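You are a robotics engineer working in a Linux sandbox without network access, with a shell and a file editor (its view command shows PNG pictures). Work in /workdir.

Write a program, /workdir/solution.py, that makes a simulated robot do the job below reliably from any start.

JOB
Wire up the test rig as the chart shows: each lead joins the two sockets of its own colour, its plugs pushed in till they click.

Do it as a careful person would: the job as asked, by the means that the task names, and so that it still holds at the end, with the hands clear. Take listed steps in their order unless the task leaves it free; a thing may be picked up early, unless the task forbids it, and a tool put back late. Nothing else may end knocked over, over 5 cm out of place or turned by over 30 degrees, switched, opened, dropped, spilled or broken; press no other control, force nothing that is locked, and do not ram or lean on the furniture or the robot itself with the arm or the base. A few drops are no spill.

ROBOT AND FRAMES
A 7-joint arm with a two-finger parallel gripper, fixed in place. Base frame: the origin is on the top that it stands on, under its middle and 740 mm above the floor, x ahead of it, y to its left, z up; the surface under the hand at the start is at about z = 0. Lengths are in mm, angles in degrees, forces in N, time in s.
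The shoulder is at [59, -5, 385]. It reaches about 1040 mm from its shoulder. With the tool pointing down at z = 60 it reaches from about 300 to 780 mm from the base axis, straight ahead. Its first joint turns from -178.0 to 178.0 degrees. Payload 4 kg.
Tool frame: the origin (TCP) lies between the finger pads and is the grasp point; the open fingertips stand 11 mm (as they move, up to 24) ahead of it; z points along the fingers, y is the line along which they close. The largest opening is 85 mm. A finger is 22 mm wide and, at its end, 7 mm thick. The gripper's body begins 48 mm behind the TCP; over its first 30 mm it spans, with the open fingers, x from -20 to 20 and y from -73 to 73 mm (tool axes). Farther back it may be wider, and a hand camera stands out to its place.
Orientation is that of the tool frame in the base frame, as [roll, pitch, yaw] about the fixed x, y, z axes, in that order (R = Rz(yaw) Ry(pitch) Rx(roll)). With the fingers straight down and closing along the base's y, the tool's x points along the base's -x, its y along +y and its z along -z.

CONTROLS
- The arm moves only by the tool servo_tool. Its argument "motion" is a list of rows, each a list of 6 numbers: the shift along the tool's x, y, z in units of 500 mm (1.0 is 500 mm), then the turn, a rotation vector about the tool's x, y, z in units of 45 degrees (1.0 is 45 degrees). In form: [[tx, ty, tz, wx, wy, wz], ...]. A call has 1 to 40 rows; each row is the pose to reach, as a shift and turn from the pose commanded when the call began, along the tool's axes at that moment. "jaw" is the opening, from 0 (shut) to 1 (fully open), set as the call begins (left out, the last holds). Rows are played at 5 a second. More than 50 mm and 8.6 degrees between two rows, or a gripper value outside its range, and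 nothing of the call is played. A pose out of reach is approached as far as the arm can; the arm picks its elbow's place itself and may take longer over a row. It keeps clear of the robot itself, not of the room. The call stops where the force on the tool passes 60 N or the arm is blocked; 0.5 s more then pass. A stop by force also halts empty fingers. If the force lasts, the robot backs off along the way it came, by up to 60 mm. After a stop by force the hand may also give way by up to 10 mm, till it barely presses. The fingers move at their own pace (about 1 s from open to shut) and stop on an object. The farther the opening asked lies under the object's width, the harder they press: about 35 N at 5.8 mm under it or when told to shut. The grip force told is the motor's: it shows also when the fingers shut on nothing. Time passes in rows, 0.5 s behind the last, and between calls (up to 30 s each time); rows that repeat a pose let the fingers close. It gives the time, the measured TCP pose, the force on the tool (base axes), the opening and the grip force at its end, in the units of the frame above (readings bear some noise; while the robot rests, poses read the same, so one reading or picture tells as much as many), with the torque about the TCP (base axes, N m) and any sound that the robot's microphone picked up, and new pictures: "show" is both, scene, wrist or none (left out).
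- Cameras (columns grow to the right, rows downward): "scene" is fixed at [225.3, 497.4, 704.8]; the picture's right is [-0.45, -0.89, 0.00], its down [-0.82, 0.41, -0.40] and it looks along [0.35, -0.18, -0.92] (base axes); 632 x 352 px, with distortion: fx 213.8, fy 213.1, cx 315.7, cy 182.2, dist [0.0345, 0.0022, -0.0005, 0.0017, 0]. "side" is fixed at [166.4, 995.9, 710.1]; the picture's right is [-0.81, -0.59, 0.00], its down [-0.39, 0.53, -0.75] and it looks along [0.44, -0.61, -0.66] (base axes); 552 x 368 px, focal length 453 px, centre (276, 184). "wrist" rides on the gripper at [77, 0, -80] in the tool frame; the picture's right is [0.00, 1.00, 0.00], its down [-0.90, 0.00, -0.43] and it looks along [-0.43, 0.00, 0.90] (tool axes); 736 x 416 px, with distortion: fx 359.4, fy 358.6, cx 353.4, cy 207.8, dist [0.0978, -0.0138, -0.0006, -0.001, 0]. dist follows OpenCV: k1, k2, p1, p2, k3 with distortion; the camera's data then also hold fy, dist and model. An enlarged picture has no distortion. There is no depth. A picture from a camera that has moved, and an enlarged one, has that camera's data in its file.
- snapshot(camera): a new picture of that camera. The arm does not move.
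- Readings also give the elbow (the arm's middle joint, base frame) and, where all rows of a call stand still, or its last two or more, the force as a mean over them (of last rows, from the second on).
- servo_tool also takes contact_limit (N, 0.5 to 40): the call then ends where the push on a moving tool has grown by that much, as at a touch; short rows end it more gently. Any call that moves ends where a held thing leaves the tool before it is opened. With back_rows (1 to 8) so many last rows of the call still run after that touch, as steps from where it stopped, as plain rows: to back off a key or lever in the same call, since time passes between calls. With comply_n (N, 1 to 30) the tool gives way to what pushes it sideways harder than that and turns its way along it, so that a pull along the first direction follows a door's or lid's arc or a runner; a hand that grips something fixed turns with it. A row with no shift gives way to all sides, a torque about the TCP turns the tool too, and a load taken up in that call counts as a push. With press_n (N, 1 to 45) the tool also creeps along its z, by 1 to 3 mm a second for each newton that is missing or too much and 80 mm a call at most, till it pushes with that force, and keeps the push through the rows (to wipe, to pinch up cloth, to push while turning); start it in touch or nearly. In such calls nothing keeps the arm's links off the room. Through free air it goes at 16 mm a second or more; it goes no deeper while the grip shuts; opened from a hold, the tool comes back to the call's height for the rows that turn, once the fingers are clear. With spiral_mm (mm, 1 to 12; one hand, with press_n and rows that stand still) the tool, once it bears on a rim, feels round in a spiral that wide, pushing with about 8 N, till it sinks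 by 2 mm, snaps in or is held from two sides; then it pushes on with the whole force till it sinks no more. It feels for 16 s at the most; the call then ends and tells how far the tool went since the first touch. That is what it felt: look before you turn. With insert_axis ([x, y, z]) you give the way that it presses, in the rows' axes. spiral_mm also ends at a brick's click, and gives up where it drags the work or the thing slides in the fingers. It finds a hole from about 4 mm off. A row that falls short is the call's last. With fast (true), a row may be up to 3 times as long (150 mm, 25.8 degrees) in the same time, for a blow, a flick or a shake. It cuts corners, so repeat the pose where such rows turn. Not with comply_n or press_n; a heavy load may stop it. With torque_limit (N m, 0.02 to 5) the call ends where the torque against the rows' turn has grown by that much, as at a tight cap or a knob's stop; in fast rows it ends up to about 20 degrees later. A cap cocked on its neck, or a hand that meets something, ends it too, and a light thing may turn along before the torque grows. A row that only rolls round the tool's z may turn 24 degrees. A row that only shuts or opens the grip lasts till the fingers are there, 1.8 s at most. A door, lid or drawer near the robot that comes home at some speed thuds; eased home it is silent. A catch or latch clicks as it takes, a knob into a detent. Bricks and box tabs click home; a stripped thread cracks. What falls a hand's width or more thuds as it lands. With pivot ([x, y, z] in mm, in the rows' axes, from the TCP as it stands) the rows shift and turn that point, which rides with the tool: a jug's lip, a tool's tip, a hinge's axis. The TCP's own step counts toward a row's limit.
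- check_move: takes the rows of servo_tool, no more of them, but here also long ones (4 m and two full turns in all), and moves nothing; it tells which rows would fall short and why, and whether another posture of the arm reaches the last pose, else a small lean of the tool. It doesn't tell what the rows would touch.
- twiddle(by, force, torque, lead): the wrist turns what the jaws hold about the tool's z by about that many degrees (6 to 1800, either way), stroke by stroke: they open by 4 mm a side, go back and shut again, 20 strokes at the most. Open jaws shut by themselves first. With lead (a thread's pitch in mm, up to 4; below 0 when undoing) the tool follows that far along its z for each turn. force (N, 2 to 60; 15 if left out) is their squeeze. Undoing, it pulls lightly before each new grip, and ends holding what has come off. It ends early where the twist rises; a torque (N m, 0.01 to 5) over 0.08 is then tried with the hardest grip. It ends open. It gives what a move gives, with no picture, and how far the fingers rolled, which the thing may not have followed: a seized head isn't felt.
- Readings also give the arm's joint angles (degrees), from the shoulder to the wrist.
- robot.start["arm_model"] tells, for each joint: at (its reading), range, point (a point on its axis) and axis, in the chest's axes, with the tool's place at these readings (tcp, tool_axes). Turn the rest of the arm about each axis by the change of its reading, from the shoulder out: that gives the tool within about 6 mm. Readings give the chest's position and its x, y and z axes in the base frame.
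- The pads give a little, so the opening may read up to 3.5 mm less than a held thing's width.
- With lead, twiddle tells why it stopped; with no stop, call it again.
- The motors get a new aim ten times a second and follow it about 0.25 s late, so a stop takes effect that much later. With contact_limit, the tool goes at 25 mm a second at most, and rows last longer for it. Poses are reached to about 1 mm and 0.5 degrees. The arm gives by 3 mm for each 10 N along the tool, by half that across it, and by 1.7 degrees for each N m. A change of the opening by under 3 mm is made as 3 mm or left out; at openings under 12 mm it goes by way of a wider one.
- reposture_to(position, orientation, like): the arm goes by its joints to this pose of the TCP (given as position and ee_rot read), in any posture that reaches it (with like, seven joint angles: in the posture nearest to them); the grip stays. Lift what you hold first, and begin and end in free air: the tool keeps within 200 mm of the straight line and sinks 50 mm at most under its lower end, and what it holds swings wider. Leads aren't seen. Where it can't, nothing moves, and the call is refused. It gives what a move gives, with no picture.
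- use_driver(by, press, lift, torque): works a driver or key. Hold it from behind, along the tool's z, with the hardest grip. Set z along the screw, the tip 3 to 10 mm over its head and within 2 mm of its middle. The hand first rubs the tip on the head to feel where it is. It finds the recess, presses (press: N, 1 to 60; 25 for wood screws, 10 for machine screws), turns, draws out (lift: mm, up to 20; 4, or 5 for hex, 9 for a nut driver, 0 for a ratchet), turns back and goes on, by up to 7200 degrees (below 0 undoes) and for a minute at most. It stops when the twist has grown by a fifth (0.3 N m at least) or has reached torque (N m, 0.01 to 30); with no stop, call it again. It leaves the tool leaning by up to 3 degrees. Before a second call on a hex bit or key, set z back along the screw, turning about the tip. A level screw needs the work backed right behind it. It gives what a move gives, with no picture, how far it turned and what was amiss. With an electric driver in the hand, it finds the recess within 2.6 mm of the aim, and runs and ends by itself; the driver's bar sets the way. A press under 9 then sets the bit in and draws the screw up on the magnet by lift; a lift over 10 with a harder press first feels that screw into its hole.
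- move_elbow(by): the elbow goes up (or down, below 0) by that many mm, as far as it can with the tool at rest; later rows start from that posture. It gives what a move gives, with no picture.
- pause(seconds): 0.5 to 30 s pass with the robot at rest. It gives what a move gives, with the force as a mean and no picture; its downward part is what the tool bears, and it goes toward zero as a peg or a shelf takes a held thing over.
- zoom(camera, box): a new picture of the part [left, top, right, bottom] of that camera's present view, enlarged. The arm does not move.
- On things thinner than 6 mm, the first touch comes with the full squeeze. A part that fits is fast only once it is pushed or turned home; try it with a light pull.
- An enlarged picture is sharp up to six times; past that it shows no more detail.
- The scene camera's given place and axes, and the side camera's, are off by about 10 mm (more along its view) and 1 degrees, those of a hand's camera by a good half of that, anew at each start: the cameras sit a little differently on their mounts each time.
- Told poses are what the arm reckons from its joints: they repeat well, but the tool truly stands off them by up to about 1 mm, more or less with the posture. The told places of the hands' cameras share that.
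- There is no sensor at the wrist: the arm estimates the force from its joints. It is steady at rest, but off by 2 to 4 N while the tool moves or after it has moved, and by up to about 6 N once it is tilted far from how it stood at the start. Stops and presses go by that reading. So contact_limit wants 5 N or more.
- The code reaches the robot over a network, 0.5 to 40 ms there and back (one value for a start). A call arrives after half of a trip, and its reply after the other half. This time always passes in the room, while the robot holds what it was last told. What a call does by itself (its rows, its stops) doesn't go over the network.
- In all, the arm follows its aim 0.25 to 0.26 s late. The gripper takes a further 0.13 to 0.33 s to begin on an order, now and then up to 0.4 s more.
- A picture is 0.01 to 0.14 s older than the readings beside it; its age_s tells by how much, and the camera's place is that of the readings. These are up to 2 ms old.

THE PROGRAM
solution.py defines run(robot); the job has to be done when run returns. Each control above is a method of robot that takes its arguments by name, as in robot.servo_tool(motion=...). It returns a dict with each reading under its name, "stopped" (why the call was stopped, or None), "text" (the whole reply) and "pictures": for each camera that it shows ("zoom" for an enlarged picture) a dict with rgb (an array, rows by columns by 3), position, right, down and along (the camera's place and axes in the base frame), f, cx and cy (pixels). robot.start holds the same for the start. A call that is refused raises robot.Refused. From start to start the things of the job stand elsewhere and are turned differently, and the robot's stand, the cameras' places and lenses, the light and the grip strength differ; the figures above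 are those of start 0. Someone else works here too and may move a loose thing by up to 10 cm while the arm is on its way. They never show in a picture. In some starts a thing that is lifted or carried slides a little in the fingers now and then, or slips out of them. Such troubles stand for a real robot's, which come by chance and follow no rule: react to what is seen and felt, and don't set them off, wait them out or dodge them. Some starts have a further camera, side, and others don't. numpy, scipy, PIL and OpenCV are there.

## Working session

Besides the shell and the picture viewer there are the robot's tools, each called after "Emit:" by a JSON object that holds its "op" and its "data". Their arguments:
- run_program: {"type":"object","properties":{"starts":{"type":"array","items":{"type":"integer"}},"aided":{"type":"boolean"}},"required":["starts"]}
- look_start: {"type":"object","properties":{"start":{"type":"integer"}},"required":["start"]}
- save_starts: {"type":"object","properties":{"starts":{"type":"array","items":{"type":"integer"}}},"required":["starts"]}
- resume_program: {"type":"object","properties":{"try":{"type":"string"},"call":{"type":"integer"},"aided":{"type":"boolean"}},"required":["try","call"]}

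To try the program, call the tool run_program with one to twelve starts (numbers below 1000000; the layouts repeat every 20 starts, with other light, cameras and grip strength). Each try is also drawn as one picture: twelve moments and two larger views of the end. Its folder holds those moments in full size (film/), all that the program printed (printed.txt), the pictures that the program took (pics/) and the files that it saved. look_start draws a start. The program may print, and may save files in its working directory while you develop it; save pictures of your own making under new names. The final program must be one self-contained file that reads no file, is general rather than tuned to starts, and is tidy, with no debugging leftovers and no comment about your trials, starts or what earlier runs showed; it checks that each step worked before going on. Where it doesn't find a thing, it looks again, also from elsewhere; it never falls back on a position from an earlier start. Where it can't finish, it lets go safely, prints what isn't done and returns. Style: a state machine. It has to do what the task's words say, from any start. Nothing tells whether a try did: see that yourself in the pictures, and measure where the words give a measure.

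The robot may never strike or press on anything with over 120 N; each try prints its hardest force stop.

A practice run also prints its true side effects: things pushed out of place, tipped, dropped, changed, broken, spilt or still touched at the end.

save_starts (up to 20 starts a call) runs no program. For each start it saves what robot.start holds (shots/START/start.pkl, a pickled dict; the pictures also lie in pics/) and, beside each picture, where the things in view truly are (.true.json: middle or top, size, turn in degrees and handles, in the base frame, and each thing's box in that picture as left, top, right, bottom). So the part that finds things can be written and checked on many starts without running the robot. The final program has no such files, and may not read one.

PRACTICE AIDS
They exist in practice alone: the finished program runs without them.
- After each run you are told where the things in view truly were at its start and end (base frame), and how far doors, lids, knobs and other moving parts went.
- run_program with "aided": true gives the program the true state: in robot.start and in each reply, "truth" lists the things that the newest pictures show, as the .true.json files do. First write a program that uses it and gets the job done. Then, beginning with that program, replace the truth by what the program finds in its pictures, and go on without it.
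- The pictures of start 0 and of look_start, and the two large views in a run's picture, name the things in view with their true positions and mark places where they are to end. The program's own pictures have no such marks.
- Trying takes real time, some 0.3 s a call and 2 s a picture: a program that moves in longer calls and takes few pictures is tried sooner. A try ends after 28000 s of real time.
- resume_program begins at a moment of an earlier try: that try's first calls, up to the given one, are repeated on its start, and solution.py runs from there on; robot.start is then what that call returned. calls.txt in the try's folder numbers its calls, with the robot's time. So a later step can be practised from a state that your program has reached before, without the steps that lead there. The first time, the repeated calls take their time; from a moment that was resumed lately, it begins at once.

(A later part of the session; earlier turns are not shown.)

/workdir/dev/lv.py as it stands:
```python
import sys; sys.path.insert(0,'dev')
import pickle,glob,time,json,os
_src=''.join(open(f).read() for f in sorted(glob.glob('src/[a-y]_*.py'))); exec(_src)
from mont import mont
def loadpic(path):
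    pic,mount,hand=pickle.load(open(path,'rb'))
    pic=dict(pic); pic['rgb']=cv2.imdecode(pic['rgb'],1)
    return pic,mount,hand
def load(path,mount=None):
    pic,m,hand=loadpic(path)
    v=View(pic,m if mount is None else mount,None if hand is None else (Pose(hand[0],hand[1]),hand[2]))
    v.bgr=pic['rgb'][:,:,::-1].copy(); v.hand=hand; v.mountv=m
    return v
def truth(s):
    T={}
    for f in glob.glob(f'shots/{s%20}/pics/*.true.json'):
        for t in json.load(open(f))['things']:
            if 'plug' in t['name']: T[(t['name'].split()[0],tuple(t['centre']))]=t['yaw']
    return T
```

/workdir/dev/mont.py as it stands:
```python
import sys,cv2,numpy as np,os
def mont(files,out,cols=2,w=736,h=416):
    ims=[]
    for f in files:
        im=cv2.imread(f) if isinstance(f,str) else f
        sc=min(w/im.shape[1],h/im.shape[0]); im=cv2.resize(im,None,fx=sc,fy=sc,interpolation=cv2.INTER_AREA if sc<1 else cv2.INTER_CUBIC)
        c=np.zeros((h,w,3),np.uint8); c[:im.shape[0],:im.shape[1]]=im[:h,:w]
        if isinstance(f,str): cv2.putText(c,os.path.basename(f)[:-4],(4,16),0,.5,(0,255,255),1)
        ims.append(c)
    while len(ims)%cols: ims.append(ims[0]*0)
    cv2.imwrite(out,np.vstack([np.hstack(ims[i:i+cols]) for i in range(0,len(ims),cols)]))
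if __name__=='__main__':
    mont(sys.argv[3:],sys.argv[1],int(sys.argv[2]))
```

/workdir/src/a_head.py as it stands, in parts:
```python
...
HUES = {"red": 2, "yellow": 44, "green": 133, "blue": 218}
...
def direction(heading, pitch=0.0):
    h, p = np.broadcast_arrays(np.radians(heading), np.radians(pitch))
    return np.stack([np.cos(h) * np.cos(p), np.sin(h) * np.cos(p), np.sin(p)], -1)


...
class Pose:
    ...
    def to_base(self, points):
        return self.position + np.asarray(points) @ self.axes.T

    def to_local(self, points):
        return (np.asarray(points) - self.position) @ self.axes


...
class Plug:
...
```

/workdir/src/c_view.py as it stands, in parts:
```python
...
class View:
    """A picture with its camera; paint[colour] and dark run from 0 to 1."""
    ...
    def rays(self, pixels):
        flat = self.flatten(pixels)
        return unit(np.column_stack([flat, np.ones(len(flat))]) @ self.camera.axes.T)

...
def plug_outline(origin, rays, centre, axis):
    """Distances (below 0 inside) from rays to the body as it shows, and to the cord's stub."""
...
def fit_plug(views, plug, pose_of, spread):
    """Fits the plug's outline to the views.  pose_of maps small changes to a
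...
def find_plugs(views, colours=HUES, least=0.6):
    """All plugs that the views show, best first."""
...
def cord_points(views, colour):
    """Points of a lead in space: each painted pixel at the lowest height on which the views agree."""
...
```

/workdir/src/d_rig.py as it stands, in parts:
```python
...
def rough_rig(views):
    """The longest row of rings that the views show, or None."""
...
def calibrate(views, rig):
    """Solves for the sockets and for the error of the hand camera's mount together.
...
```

```bash
cd /workdir && ls runs/005_start0 runs/005_start0/pics runs/004_start0 | head -80; cat runs/005_start0/solution.py | tail -70; for f in runs/005_start0/pics/*zoom*.json; do cat $f; echo; break; done; cat $(ls runs/005_start0/pics/*wrist.json | tail -1)
```

```text
runs/004_start0:
c0.pkl
c1.pkl
c2.pkl
c3.pkl
c4.pkl
c5.pkl
c6.pkl
calls.txt
film
film.png
g0.pkl
g3.pkl
g4.pkl
pics
printed.txt
s0.pkl
solution.py
z0.pkl
z3.pkl
z4.pkl
z5.pkl

runs/005_start0:
calls.txt
film
film.png
pics
printed.txt
solution.py
z0.pkl
z1.pkl
z2.pkl
z3.pkl

runs/005_start0/pics:
000_scene.json
000_scene.png
000_side.json
000_side.png
000_wrist.json
000_wrist.png
012_zoom.json
012_zoom.png
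019_wrist.json
019_wrist.png
030_zoom.json
030_zoom.png
037_wrist.json
037_wrist.png
051_zoom.json
051_zoom.png
058_wrist.json
058_wrist.png
068_zoom.json
068_zoom.png
075_wrist.json
075_wrist.png
077_wrist.json
077_wrist.png
import numpy as np, cv2, pickle
from scipy.spatial.transform import Rotation as Rot
UP=np.array([0,0,1.])
def rot_of(r): return Rot.from_euler('xyz', r['ee_rot'], degrees=True).as_matrix()
def tool_rot(az, lean=0.0, roll=0.0):
    a=np.radians(az); l=np.radians(lean)
    n=np.array([np.cos(a),np.sin(a),0])
    z=-UP*np.cos(l)-n*np.sin(l); x=n*np.cos(l)-UP*np.sin(l)
    return Rot.from_rotvec(n*roll,degrees=True).as_matrix()@np.column_stack([x,np.cross(z,x),z])
class Arm:
    def __init__(s,robot):
        s.robot=robot; s.take(robot.start); s.cp,s.cR=s.p,s.R; s.n=0
    def take(s,r):
        s.r=r; s.p=np.array(r['position'],float); s.R=rot_of(r); return r
    def move(s,p=None,R=None,step=40,turn=7,hold=0,**kw):
        R=s.cR if R is None else R
        p=s.cp if p is None else np.array(p,float)
        d=s.cR.T@(p-s.cp); w=Rot.from_matrix(s.cR.T@R).as_rotvec(degrees=True)
        n=int(max(1,np.ceil(np.linalg.norm(d)/step),np.ceil(np.linalg.norm(w)/turn)))
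        rows=[list(np.r_[d/500,w/45]*(i+1)/n) for i in range(n)]
        rows+= [rows[-1]]*hold
        r=s.take(s.robot.servo_tool(motion=rows,**kw))
        s.cp,s.cR=(s.p,s.R) if r['stopped'] or 'press_n' in kw else (p,R)
        print('move',np.round(p,1),'err',np.round(s.p-p,1),np.round(Rot.from_matrix(s.R@R.T).as_rotvec(degrees=True),1),r['stopped'],r['joint angles'],r['contact_force'],r['grip_width'],r['gripper_force'],r['time'],r.get('sound'))
        return r
    def save(s,r,name):
        pickle.dump(r,open(name+'.pkl','wb'))
def run(robot):
    a=Arm(robot)
    a.move([a.p[0],a.p[1],380])
    a.move([299,446,250],tool_rot(92))
    tip=np.array([-29,0,19.5])
    for (x,y,az),sx,mode in [((299,451,92),492,0),((476,365,82),448,1),((544,425,82),536,2),((634,476,81),404,3)]:
        Rg=tool_rot(az,0,-8 if x>600 else 0)
        a.move([x,y,90],Rg,jaw=0.3)
        a.move(np.array([x,y,6.5])-Rg@[0,0,19.5 if x<600 else 18],step=10)
        a.move(jaw=0)
        a.move(a.cp+[0,0,45])
        R=tool_rot(90); p=np.array([sx,300,41])-R@tip
        a.move(p+[0,40,0],R); a.move(p+[0,3,0],R,hold=1)
        print('TEST',mode)
        if mode==0: r=a.move(hold=15,press_n=25,insert_axis=[-1,0,0])
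        if mode==1: r=a.move(p+[0,-45,0],step=2,contact_limit=25)
        if mode==2:
            for d in range(8,40,3):
                r=a.move(p+[0,-d,0],R,hold=2); print('   push',d,np.round(p-a.p,1),r.get('mean force'),r.get('heard'))
                if r.get('heard'): break
        if mode==3: r=a.move(hold=2,press_n=25,spiral_mm=3,insert_axis=[-1,0,0])
        print('   depth',np.round(p-a.p,1),r['ee_rot'],r.get('heard'),r.get('mean force'),r['contact_force'],r['stopped'])
        r=robot.zoom(camera='wrist',box=[283,235,405,400]); a.save(r,f'z{mode}')
        q=a.p.copy()
        for d in (0,3,6):
            r=a.move(q+[0,d,0],hold=2); print('   pull',d,np.round(p-a.p,1),r.get('mean force'),r.get('heard'))
        a.move(q)
        a.move(jaw=0.3)
        a.move(a.cp+[0,10,100],show='wrist')
    a.move([450,440,300],jaw=1,show='wrist')
{"position": [490.2, 391.4, 142.2], "right": [0.9999, 0.0098, 0.008], "down": [0.0058, -0.9166, 0.3996], "along": [0.0113, -0.3996, -0.9166], "f": 929.9, "cx": 391.9, "cy": -70.4, "age_s": 0.042}
{"position": [446.9, 508.7, 386.5], "right": [0.9999, 0.0042, 0.0102], "down": [0.0004, -0.9394, 0.3428], "along": [0.0109, -0.3428, -0.9394], "f": 359.4, "cx": 353.4, "cy": 207.8, "fy": 358.6, "dist": [0.0978, -0.0138, -0.0006, -0.001, 0], "model": "radial", "age_s": 0.03}
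```

```bash
cd /workdir && python3 -c "
import pickle
for n in ['004_start0/g0','004_start0/z0','004_start0/s0','005_start0/z0']:
    r=pickle.load(open(f'runs/{n}.pkl','rb'))
    print(n,list(r.keys()))
    for k,p in r['pictures'].items(): print(k,p['rgb'].shape,{a:b for a,b in p.items() if a!='rgb'})
"; ls runs/004_start0/pics | grep png; python3 dev/mont.py dev/a.png 3 $(ls runs/004_start0/pics/*zoom.png | head -9)
```

```text
004_start0/g0 ['stopped', 'text', 'time', 'position', 'ee_rot', 'contact_force', 'moment', 'grip_width', 'gripper_force', 'joint angles', 'elbow', "joints allow a turn about the tool's z of", 'chest position', 'chest axes', 'truth', 'pictures']
wrist (416, 736, 3) {'position': array([297. , 528. , 139.1]), 'right': array([ 0.9995,  0.0311, -0.0053]), 'down': array([ 0.0303, -0.9027,  0.4293]), 'along': array([ 0.0086, -0.4292, -0.9032]), 'f': 359.4, 'cx': 353.4, 'cy': 207.8, 'fy': 358.6, 'dist': array([ 0.0978, -0.0138, -0.0006, -0.001 ,  0.    ]), 'model': 'radial', 'age_s': 0.031}
004_start0/z0 ['stopped', 'text', '3.47 times; it has an f, cx and cy of its own', 'truth', 'pictures']
zoom (416, 736, 3) {'position': array([297. , 528. , 139.1]), 'right': array([ 0.9995,  0.0311, -0.0053]), 'down': array([ 0.0303, -0.9027,  0.4293]), 'along': array([ 0.0086, -0.4292, -0.9032]), 'f': 1247.4, 'cx': 393.3, 'cy': 148.5, 'age_s': 0.028}
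004_start0/s0 ['stopped', 'text', '3.07 times; it has an f, cx and cy of its own', 'truth', 'pictures']
zoom (368, 552, 3) {'position': array([166.4, 995.9, 710.1]), 'right': array([-0.8096, -0.587 ,  0.    ]), 'down': array([-0.3863,  0.5327, -0.753 ]), 'along': array([ 0.442 , -0.6096, -0.658 ]), 'f': 1390.1, 'cx': -12.3, 'cy': 196.3, 'age_s': 0.112}
005_start0/z0 ['stopped', 'text', '2.59 times; it has an f, cx and cy of its own', 'truth', 'pictures']
zoom (416, 736, 3) {'position': array([490.2, 391.4, 142.2]), 'right': array([0.9999, 0.0098, 0.008 ]), 'down': array([ 0.0058, -0.9166,  0.3996]), 'along': array([ 0.0113, -0.3996, -0.9166]), 'f': 929.9, 'cx': 391.9, 'cy': -70.4, 'age_s': 0.042}
000_scene.png
000_side.png
000_wrist.png
003_wrist.png
005_wrist.png
006_wrist.png
007_wrist.png
009_wrist.png
010_wrist.png
012_wrist.png
014_wrist.png
016_zoom.png
019_wrist.png
020_zoom.png
023_wrist.png
024_zoom.png
027_zoom.png
077_zoom.png
089_wrist.png
```

View /workdir/dev/a.png

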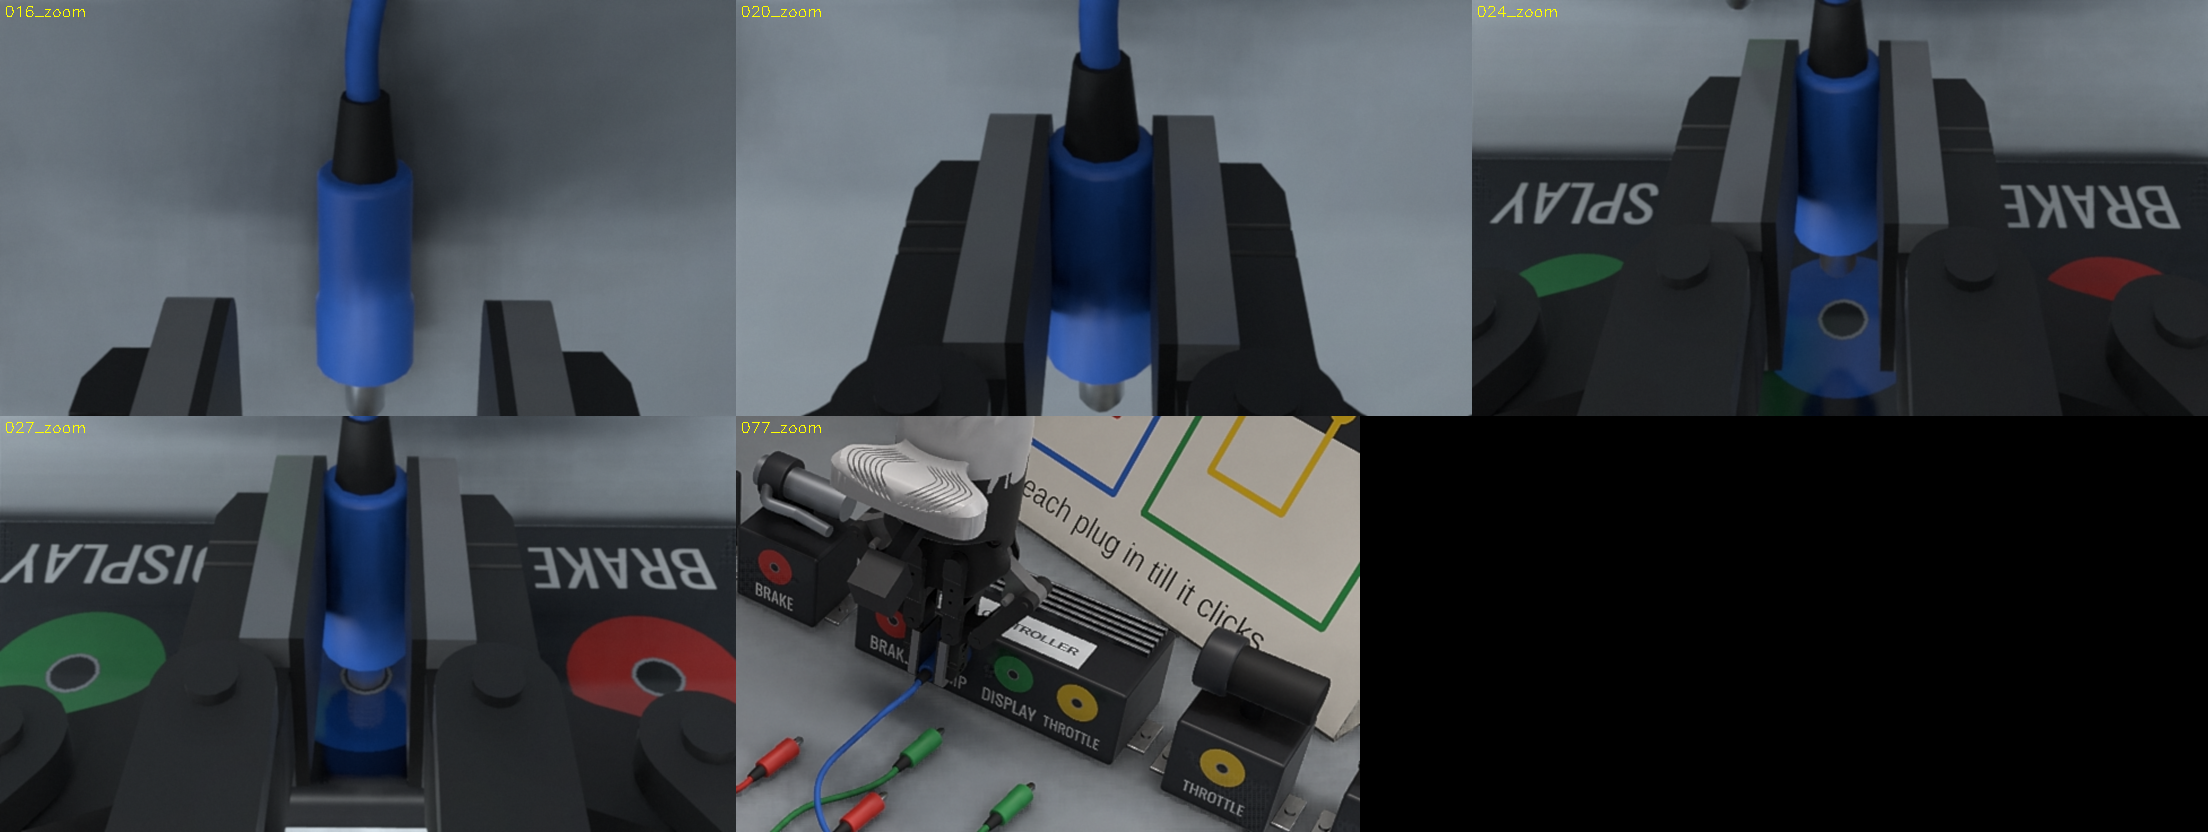

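```bash
cd /workdir && cat > dev/t8.py <<'EOF'
exec(open('dev/lv.py').read())
mount=np.array([3.2,0.04,-5.89,-0.79,0.24,-0.52])
w=pickle.load(open('runs/004_start0/g0.pkl','rb'))
hand=Pose(np.array(w['position']),Rotation.from_euler('xyz',w['ee_rot'],degrees=True).as_matrix())
told=View(w['pictures']['wrist']).told
eye=Pose(hand.to_local(told.position),hand.axes.T@told.axes)
print(w["joints allow a turn about the tool's z of"],w['joint angles'])
ims=[]
for n,c in (('004_start0/z3','blue'),('004_start0/z4','blue'),('004_start0/z5','blue'),('005_start0/z0','blue'),('005_start0/z1','green'),('005_start0/z2','red'),('005_start0/z3','yellow')):
    p=pickle.load(open(f'runs/{n}.pkl','rb'))['pictures']['zoom']
    v=View(p,mount)
    ax=v.told.axes@eye.axes.T; hand=Pose(v.told.position-ax@eye.position,ax)
    for spread in ([3,.5,.3,1],[4,.5,4,8]):
      for start in ([-5,0,19.5],[-8,0,17]):
        t=time.time()
        pose_of=lambda k:(hand.to_base(np.array(start)+k[:3]),hand.axes@direction(180,k[3]))
        f=fit_plug([v],Plug(c,*pose_of(np.zeros(4))),pose_of,np.array(spread,float))
        print(n,spread,np.round(hand.to_local(f.centre),2),np.round(np.degrees(np.arcsin((f.axis@hand.axes)[2])),1),round(time.time()-t,2))
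    H,W=v.dark.shape; vv,uu=np.mgrid[:H,:W].reshape(2,-1)
    d=plug_outline(v.camera.position,v.rays(np.c_[uu,vv]),f.centre,f.axis).reshape(H,W)
    im=cv2.cvtColor((v.paint[c]*255).astype(np.uint8),cv2.COLOR_GRAY2BGR)//2+p['rgb'][:,:,::-1]//2
    im[abs(d)<0.06]=(255,0,255); ims.append(im[:,200:540])
mont(ims,'dev/a.png',4,340,416)
EOF
python3 dev/t8.py
```

```text
[250.0, -200.0] [51.8, 55.6, -16.5, 92.5, 23.3, 35.5, 11.1]
004_start0/z3 [3, 0.5, 0.3, 1] [-6.04 -0.28 19.14] -1.5 0.06
004_start0/z3 [3, 0.5, 0.3, 1] [-4.46 -0.27 17.36] -0.1 0.05
004_start0/z3 [4, 0.5, 4, 8] [-5.49 -0.27 18.51] -1.1 0.05
004_start0/z3 [4, 0.5, 4, 8] [-5.49 -0.27 18.52] -1.1 0.06
004_start0/z4 [3, 0.5, 0.3, 1] [-6.01 -0.42 18.74] -3.2 0.05
004_start0/z4 [3, 0.5, 0.3, 1] [-5.83 -0.48 14.29] -14.3 0.06
004_start0/z4 [4, 0.5, 4, 8] [-2.6  -0.4  10.06] -18.7 0.06
004_start0/z4 [4, 0.5, 4, 8] [-2.51 -0.43  8.74] -24.3 0.06
004_start0/z5 [3, 0.5, 0.3, 1] [-6.19 -0.47 18.  ] -6.1 0.04
004_start0/z5 [3, 0.5, 0.3, 1] [-5.48 -0.51 13.91] -14.5 0.08
004_start0/z5 [4, 0.5, 4, 8] [-2.21 -0.41 10.91] -12.4 0.06
004_start0/z5 [4, 0.5, 4, 8] [-0.33 -0.39  4.57] -28.0 0.06
005_start0/z0 [3, 0.5, 0.3, 1] [-5.68 -0.44 16.2 ] -14.0 0.06
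005_start0/z0 [3, 0.5, 0.3, 1] [-5.01 -0.46 13.66] -15.3 0.05
005_start0/z0 [4, 0.5, 4, 8] [-0.69 -0.38  8.26] -21.2 0.04
005_start0/z0 [4, 0.5, 4, 8] [ 0.2  -0.34  6.  ] -24.9 0.05
005_start0/z1 [3, 0.5, 0.3, 1] [-0.51 -0.24 17.74] -13.1 0.07
005_start0/z1 [3, 0.5, 0.3, 1] [-0.11 -0.21 15.95] -12.1 0.07
005_start0/z1 [4, 0.5, 4, 8] [ 5.62 -0.09 10.84] -27.1 0.07
005_start0/z1 [4, 0.5, 4, 8] [ 1.49 -0.18 13.04] -27.6 0.06
005_start0/z2 [3, 0.5, 0.3, 1] [-6.78 -0.46 16.29] -13.0 0.05
005_start0/z2 [3, 0.5, 0.3, 1] [-5.7  -0.47 13.42] -15.6 0.06
005_start0/z2 [4, 0.5, 4, 8] [-1.12 -0.39  7.78] -18.5 0.06
005_start0/z2 [4, 0.5, 4, 8] [-0.55 -0.39  5.54] -24.5 0.05
005_start0/z3 [3, 0.5, 0.3, 1] [-5.77 -0.46 16.08] -14.4 0.07
005_start0/z3 [3, 0.5, 0.3, 1] [-4.95 -0.49 13.31] -15.8 0.06
005_start0/z3 [4, 0.5, 4, 8] [-0.1  -0.42  7.19] -22.4 0.06
005_start0/z3 [4, 0.5, 4, 8] [ 0.48 -0.39  5.55] -25.6 0.05
```

View /workdir/dev/a.png

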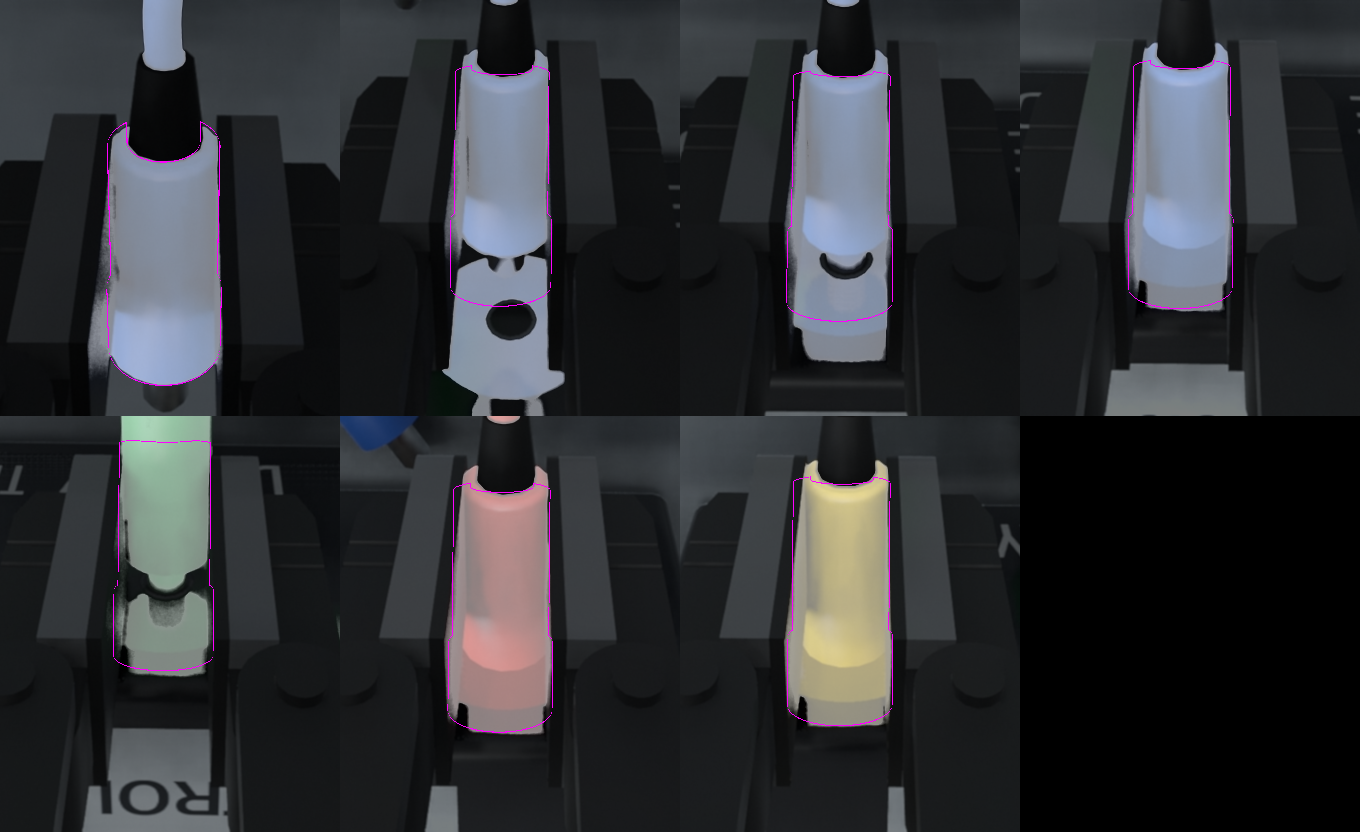

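```bash
cd /workdir && cat > dev/t9.py <<'EOF'
exec(open('dev/lv.py').read())
np.set_printoptions(linewidth=220,precision=2,suppress=True)
for n,c,rows in (('004_start0/z3','blue',(200,280,340)),('005_start0/z2','red',(120,200)),('005_start0/z3','yellow',(120,200))):
    p=pickle.load(open(f'runs/{n}.pkl','rb'))['pictures']['zoom']
    v=View(p)
    hsv=cv2.cvtColor(p['rgb'].astype(np.float32),cv2.COLOR_RGB2HSV)
    ref=np.percentile(v.chroma[v.paint[c]>.9],90)
    print(n,ref)
    for r in rows:
        print(' chroma',v.chroma[r,296:432:6]/ref); print(' sat   ',hsv[r,296:432:6,1])
EOF
python3 dev/t9.py
```

```text
004_start0/z3 0.6554781
 chroma [0.01 0.02 0.18 0.17 0.35 0.46 0.53 0.55 0.58 0.61 0.63 0.65 0.63 0.64 0.62 0.59 0.53 0.5  0.41 0.31 0.25 0.02 0.01]
 sat    [0.17 0.19 0.54 0.81 0.94 0.92 0.91 0.88 0.88 0.88 0.85 0.84 0.82 0.87 0.86 0.86 0.89 0.89 0.91 0.91 0.71 0.2  0.17]
 chroma [0.11 0.14 0.15 0.19 0.2  0.23 0.3  0.39 0.4  0.4  0.43 0.47 0.49 0.52 0.49 0.43 0.39 0.33 0.33 0.26 0.24 0.03 0.02]
 sat    [0.41 0.47 0.47 0.59 0.95 1.   0.97 0.93 0.93 0.89 0.84 0.85 0.84 0.86 0.85 0.89 0.9  0.89 0.94 1.   0.67 0.21 0.19]
 chroma [0.24 0.26 0.26 1.08 1.16 1.11 1.   0.96 0.94 0.92 0.93 0.96 0.93 0.93 0.95 0.96 0.97 0.93 0.88 0.82 0.38 0.15 0.01]
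 sat    [0.51 0.54 0.53 0.67 0.69 0.66 0.62 0.6  0.59 0.59 0.61 0.63 0.64 0.66 0.7  0.73 0.76 0.77 0.77 0.74 0.61 0.4  0.15]
005_start0/z2 0.9839497
 chroma [0.01 0.01 0.   0.03 0.25 0.2  0.36 0.55 0.69 0.75 0.8  0.81 0.79 0.78 0.72 0.72 0.67 0.53 0.36 0.04 0.   0.   0.01]
 sat    [0.1  0.09 0.12 0.04 0.42 0.88 0.89 0.86 0.86 0.83 0.81 0.8  0.8  0.81 0.81 0.85 0.85 0.9  0.85 0.07 0.11 0.11 0.11]
 chroma [0.01 0.01 0.16 0.22 0.28 0.68 0.51 0.34 0.34 0.54 0.68 0.71 0.71 0.7  0.7  0.68 0.62 0.58 0.39 0.18 0.   0.01 0.02]
 sat    [0.09 0.09 0.27 0.38 0.55 0.76 0.77 0.63 0.63 0.74 0.77 0.79 0.79 0.79 0.79 0.82 0.86 0.89 0.6  0.26 0.12 0.09 0.08]
005_start0/z3 1.1148738
 chroma [0.01 0.01 0.01 0.04 0.28 0.21 0.44 0.64 0.79 0.85 0.88 0.91 0.93 0.89 0.77 0.76 0.73 0.61 0.42 0.04 0.01 0.01 0.02]
 sat    [0.09 0.09 0.11 0.03 0.46 0.77 0.95 0.98 0.94 0.93 0.91 0.89 0.89 0.9  0.91 0.95 0.94 0.95 0.81 0.05 0.1  0.1  0.11]
 chroma [0.01 0.   0.16 0.22 0.31 0.75 0.78 0.68 0.61 0.65 0.8  0.82 0.81 0.81 0.79 0.75 0.68 0.63 0.41 0.15 0.01 0.01 0.01]
 sat    [0.11 0.11 0.27 0.38 0.63 0.76 0.85 0.82 0.67 0.66 0.86 0.88 0.87 0.88 0.89 0.93 0.93 0.94 0.65 0.22 0.1  0.1  0.1 ]
```

```bash
cd /workdir && sed -n 3,12p runs/006_start10/printed.txt; sed -n 3,12p runs/006_start0/printed.txt; python3 -c "
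import pickle
for s in range(20):
    d=pickle.load(open(f'shots/{s}/start.pkl','rb')); print(s,d['joint angles'],d['position'],d['ee_rot'],d.get(\"joints allow a turn about the tool's z of\"))"
```

```text
[238. 431. 223.] [179.7, 20.1, 89.4] [81.4, 46.0, 18.2, 77.1, -5.1, 77.1, 25.1] None [-0.4 -0.2  0.4]
[230. 357. 177.] [180.0, 18.0, 49.1] [76.7, 42.3, 24.2, 97.1, -20.3, 63.4, 5.7] None [ 0.5 -0.3  0.6]
[146. 364. 147.] [-180.0, 25.1, 114.5] [95.3, 45.7, 14.4, 99.0, 2.9, 58.0, 29.3] None [-0.   0.3  0. ]
[289. 354. 164.] [179.9, 22.1, 134.3] [80.5, 41.0, 14.1, 103.3, 14.9, 47.0, 54.1] None [ 0.4 -0.1  0.1]
[348. 376. 127.] [-179.8, 35.1, 89.6] [71.8, 64.6, 21.4, 64.6, -1.4, 83.4, 33.1] None [-0.1 -0.7 -0. ]
[440. 345. 169.] [179.9, 18.0, 44.3] [54.3, 55.7, 25.0, 68.4, -18.2, 78.0, 14.8] None [-0.2 -0.4 -0.4]
[587. 343. 177.] [-179.8, 12.1, 59.1] [41.8, 66.3, 22.9, 39.4, -15.2, 87.5, 31.1] None [-0.3 -0.5  0.1]
[501. 360. 184.] [179.9, 18.0, 129.4] [57.4, 49.8, 16.6, 76.2, 6.3, 57.5, 79.6] None [-0.2  0.4  0.3]
[499. 429. 224.] [179.9, 19.8, 89.3] [55.9, 65.1, 21.6, 34.8, -5.6, 96.1, 45.4] None [0.1 0.6 0.7]
mount [ 2.53 -1.84  9.67  0.15  0.07 -0.56] [6 7 5 6 7 3 3 2] heading 90.04176772962576 [469.875094   298.63765571   0.        ]
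[338. 446. 224.] [-179.9, 20.1, 89.3] [55.0, 53.8, -18.2, 61.4, 21.5, 86.4, 15.6] None [-0.4 -0.   0.2]
[330. 373. 177.] [179.9, 17.9, 49.1] [45.3, 48.6, -14.3, 81.0, 9.2, 69.4, -12.0] None [-0.1 -0.3  0.1]
[247. 379. 147.] [-180.0, 25.0, 114.2] [61.8, 50.4, -21.9, 91.2, 33.6, 67.2, 14.4] None [ 0.4 -0.1  0.2]
[390. 368. 164.] [180.0, 21.7, 134.3] [46.9, 48.2, -23.5, 90.7, 44.3, 61.0, 41.9] None [ 0.5 -0.1 -0.3]
[449. 392. 128.] [-180.0, 34.9, 89.2] [51.8, 73.7, -12.4, 40.4, 29.1, 97.9, 26.5] None [ 0.5 -0.2 -0.1]
[540. 360. 170.] [-180.0, 18.1, 44.1] [34.3, 68.9, -13.3, 35.6, 13.3, 94.3, 1.9] None [ 0.2 -0.8 -0.3]
[668. 344. 184.] [176.2, 3.2, 58.9] [28.6, 69.6, -13.9, 28.9, 17.9, 83.7, 23.1] None [ 0.3 -0.4 -0.2]
[602. 374. 184.] [-179.9, 18.2, 129.2] [36.0, 62.0, -19.3, 50.4, 36.5, 75.0, 71.8] None [ 0.1 -0.2 -0.1]
[578. 423. 235.] [173.9, 14.0, 87.6] [42.5, 66.7, -14.3, 27.8, 26.6, 93.3, 39.2] None [ 0.3 -0.1 -0.8]
mount [ 2.92 -0.64 -5.26 -0.86  0.25 -0.55] [7 7 6 5 6 3 6 3] heading 89.9760561520139 [469.99879219 299.32771717   0.        ]
0 [-15.8, 38.3, -42.1, 90.0, 27.9, 62.5, 146.8] [537.5, 82.2, 266.4] [180.0, 0.1, -179.9] None
1 [19.3, 29.9, -22.7, 81.8, 11.8, 70.5, 136.8] [470.7, 271.3, 337.8] [179.9, 0.1, -180.0] None
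2 [46.1, 32.2, -2.0, 85.8, 1.2, 62.0, 131.6] [398.7, 369.8, 284.5] [-180.0, 0.0, 179.9] None
3 [40.2, 31.3, -8.3, 90.0, 5.0, 59.1, 130.2] [398.6, 346.9, 273.8] [-180.0, -0.1, 180.0] None
4 [85.0, 21.6, -6.3, 94.9, 2.6, 63.5, 88.1] [62.6, 435.2, 327.3] [179.9, 0.0, 180.0] None
5 [91.1, 29.6, -9.7, 94.9, 5.7, 56.0, 77.3] [-2.4, 459.7, 266.1] [-180.0, 0.0, -180.0] None
6 [51.6, 18.0, -5.7, 97.7, 1.9, 64.4, 122.2] [289.8, 342.0, 340.3] [-180.0, 0.0, -180.0] None
7 [34.3, 38.4, -8.5, 69.0, 5.5, 73.0, 137.4] [495.3, 350.8, 314.6] [180.0, 0.0, -180.0] None
8 [15.0, 25.8, -25.9, 93.6, 12.2, 63.4, 135.8] [433.3, 241.9, 316.3] [180.0, 0.0, -180.0] None
9 [-11.1, 18.1, -34.4, 94.8, 10.7, 70.5, 154.5] [448.0, 103.5, 372.4] [180.0, 0.0, -180.0] None
10 [45.4, 50.5, 83.0, 89.4, -50.3, 85.0, -140.3] [542.4, 30.1, 305.6] [180.0, 0.0, 180.0] None
11 [45.5, 49.5, 85.0, 86.8, -49.2, 88.3, -141.1] [542.4, 29.7, 329.7] [-179.9, 0.0, -179.9] None
12 [5.4, 31.8, -34.2, 83.0, 18.3, 70.8, 138.4] [496.6, 216.4, 333.2] [-180.0, 0.0, -180.0] None
13 [60.9, 21.1, -7.3, 94.8, 2.9, 64.3, 111.1] [234.0, 395.6, 332.1] [-180.0, 0.0, -180.0] None
14 [-4.5, 34.6, -41.3, 84.8, 23.6, 69.5, 139.9] [516.4, 169.3, 316.5] [180.0, 0.0, 180.0] None
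15 [71.1, 33.8, 0.7, 80.4, -0.4, 65.8, 109.6] [230.5, 492.2, 296.3] [-180.0, 0.0, -180.0] None
16 [84.0, 29.4, -6.2, 81.0, 3.2, 69.6, 89.4] [77.1, 500.1, 334.1] [179.8, -0.1, 180.0] None
17 [84.6, 25.0, -5.4, 92.7, 2.6, 62.5, 89.1] [71.7, 454.9, 311.9] [-180.0, 0.0, 179.8] None
18 [28.8, 30.6, 48.7, 82.3, -23.1, 77.4, -159.0] [543.7, -4.9, 364.3] [180.0, 0.1, -180.0] None
19 [62.8, 22.1, -7.3, 95.8, 3.1, 62.3, 108.9] [221.1, 403.1, 319.9] [180.0, 0.0, 179.9] None
```

```bash
cd /workdir && cat >> dev/lv.py <<'EOF'
BGR={'red':(40,40,230),'green':(40,170,40),'blue':(230,110,40),'yellow':(0,190,220)}
def draw_map(rig,cords,plugs=(),sc=1.0):
    im=np.full((int(420*sc),int(860*sc),3),255,np.uint8)
    P=lambda s,d:(int((s+460)*sc),int((340-d)*sc))
    cv2.line(im,P(-460,0),P(400,0),(0,0,0),1)
    for c,pts in cords.items():
        for s,d,z in rig.frame.to_local(pts):
            cv2.circle(im,P(s,d),0 if sc<1.5 else 1,BGR[c] if z<7 else tuple(int(v*.45) for v in BGR[c]),-1)
            cv2.circle(im,P(s,-75+z),0,BGR[c],-1)
    for k in rig.sockets:
        s,d,z=rig.frame.to_local(k.centre); cv2.circle(im,P(s,-8),int(5*sc),BGR[k.colour],-1 if k.filled else 1)
    for p in plugs:
        a,b=rig.frame.to_local([p.centre-14*p.axis,p.tip]); cv2.arrowedLine(im,P(*a[:2]),P(*b[:2]),(0,0,0),1,tipLength=.25)
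    return im
EOF
cat > dev/t10.py <<'EOF'
exec(open('dev/lv.py').read())
ims=[]
for s in (0,3,13,19):
    fs=sorted(glob.glob(f'runs/006_start{s}/v*.pkl'))
    sv=[load(f) for f in fs[-12:-3]]; rig,mount,_=calibrate(sv,rough_rig(sv))
    vs=[load(f) for f in fs[-3:]]
    t=time.time(); cords={c:cord_points(vs,c) for c in HUES}; print(time.time()-t,[len(v) for v in cords.values()])
    t=time.time(); P=find_plugs(vs); print(time.time()-t)
    ims.append(draw_map(rig,cords,P))
mont(ims,'dev/a.png',2,860,420)
EOF
python3 dev/t10.py
```

```text
0.07937073707580566 [2476, 2120, 1854, 2039]
1.0047719478607178
0.0979771614074707 [3295, 2500, 2106, 2832]
0.9427146911621094
0.08082199096679688 [2580, 2219, 1848, 2660]
0.9258096218109131
0.09474992752075195 [2676, 2385, 1772, 1874]
0.8267979621887207
```

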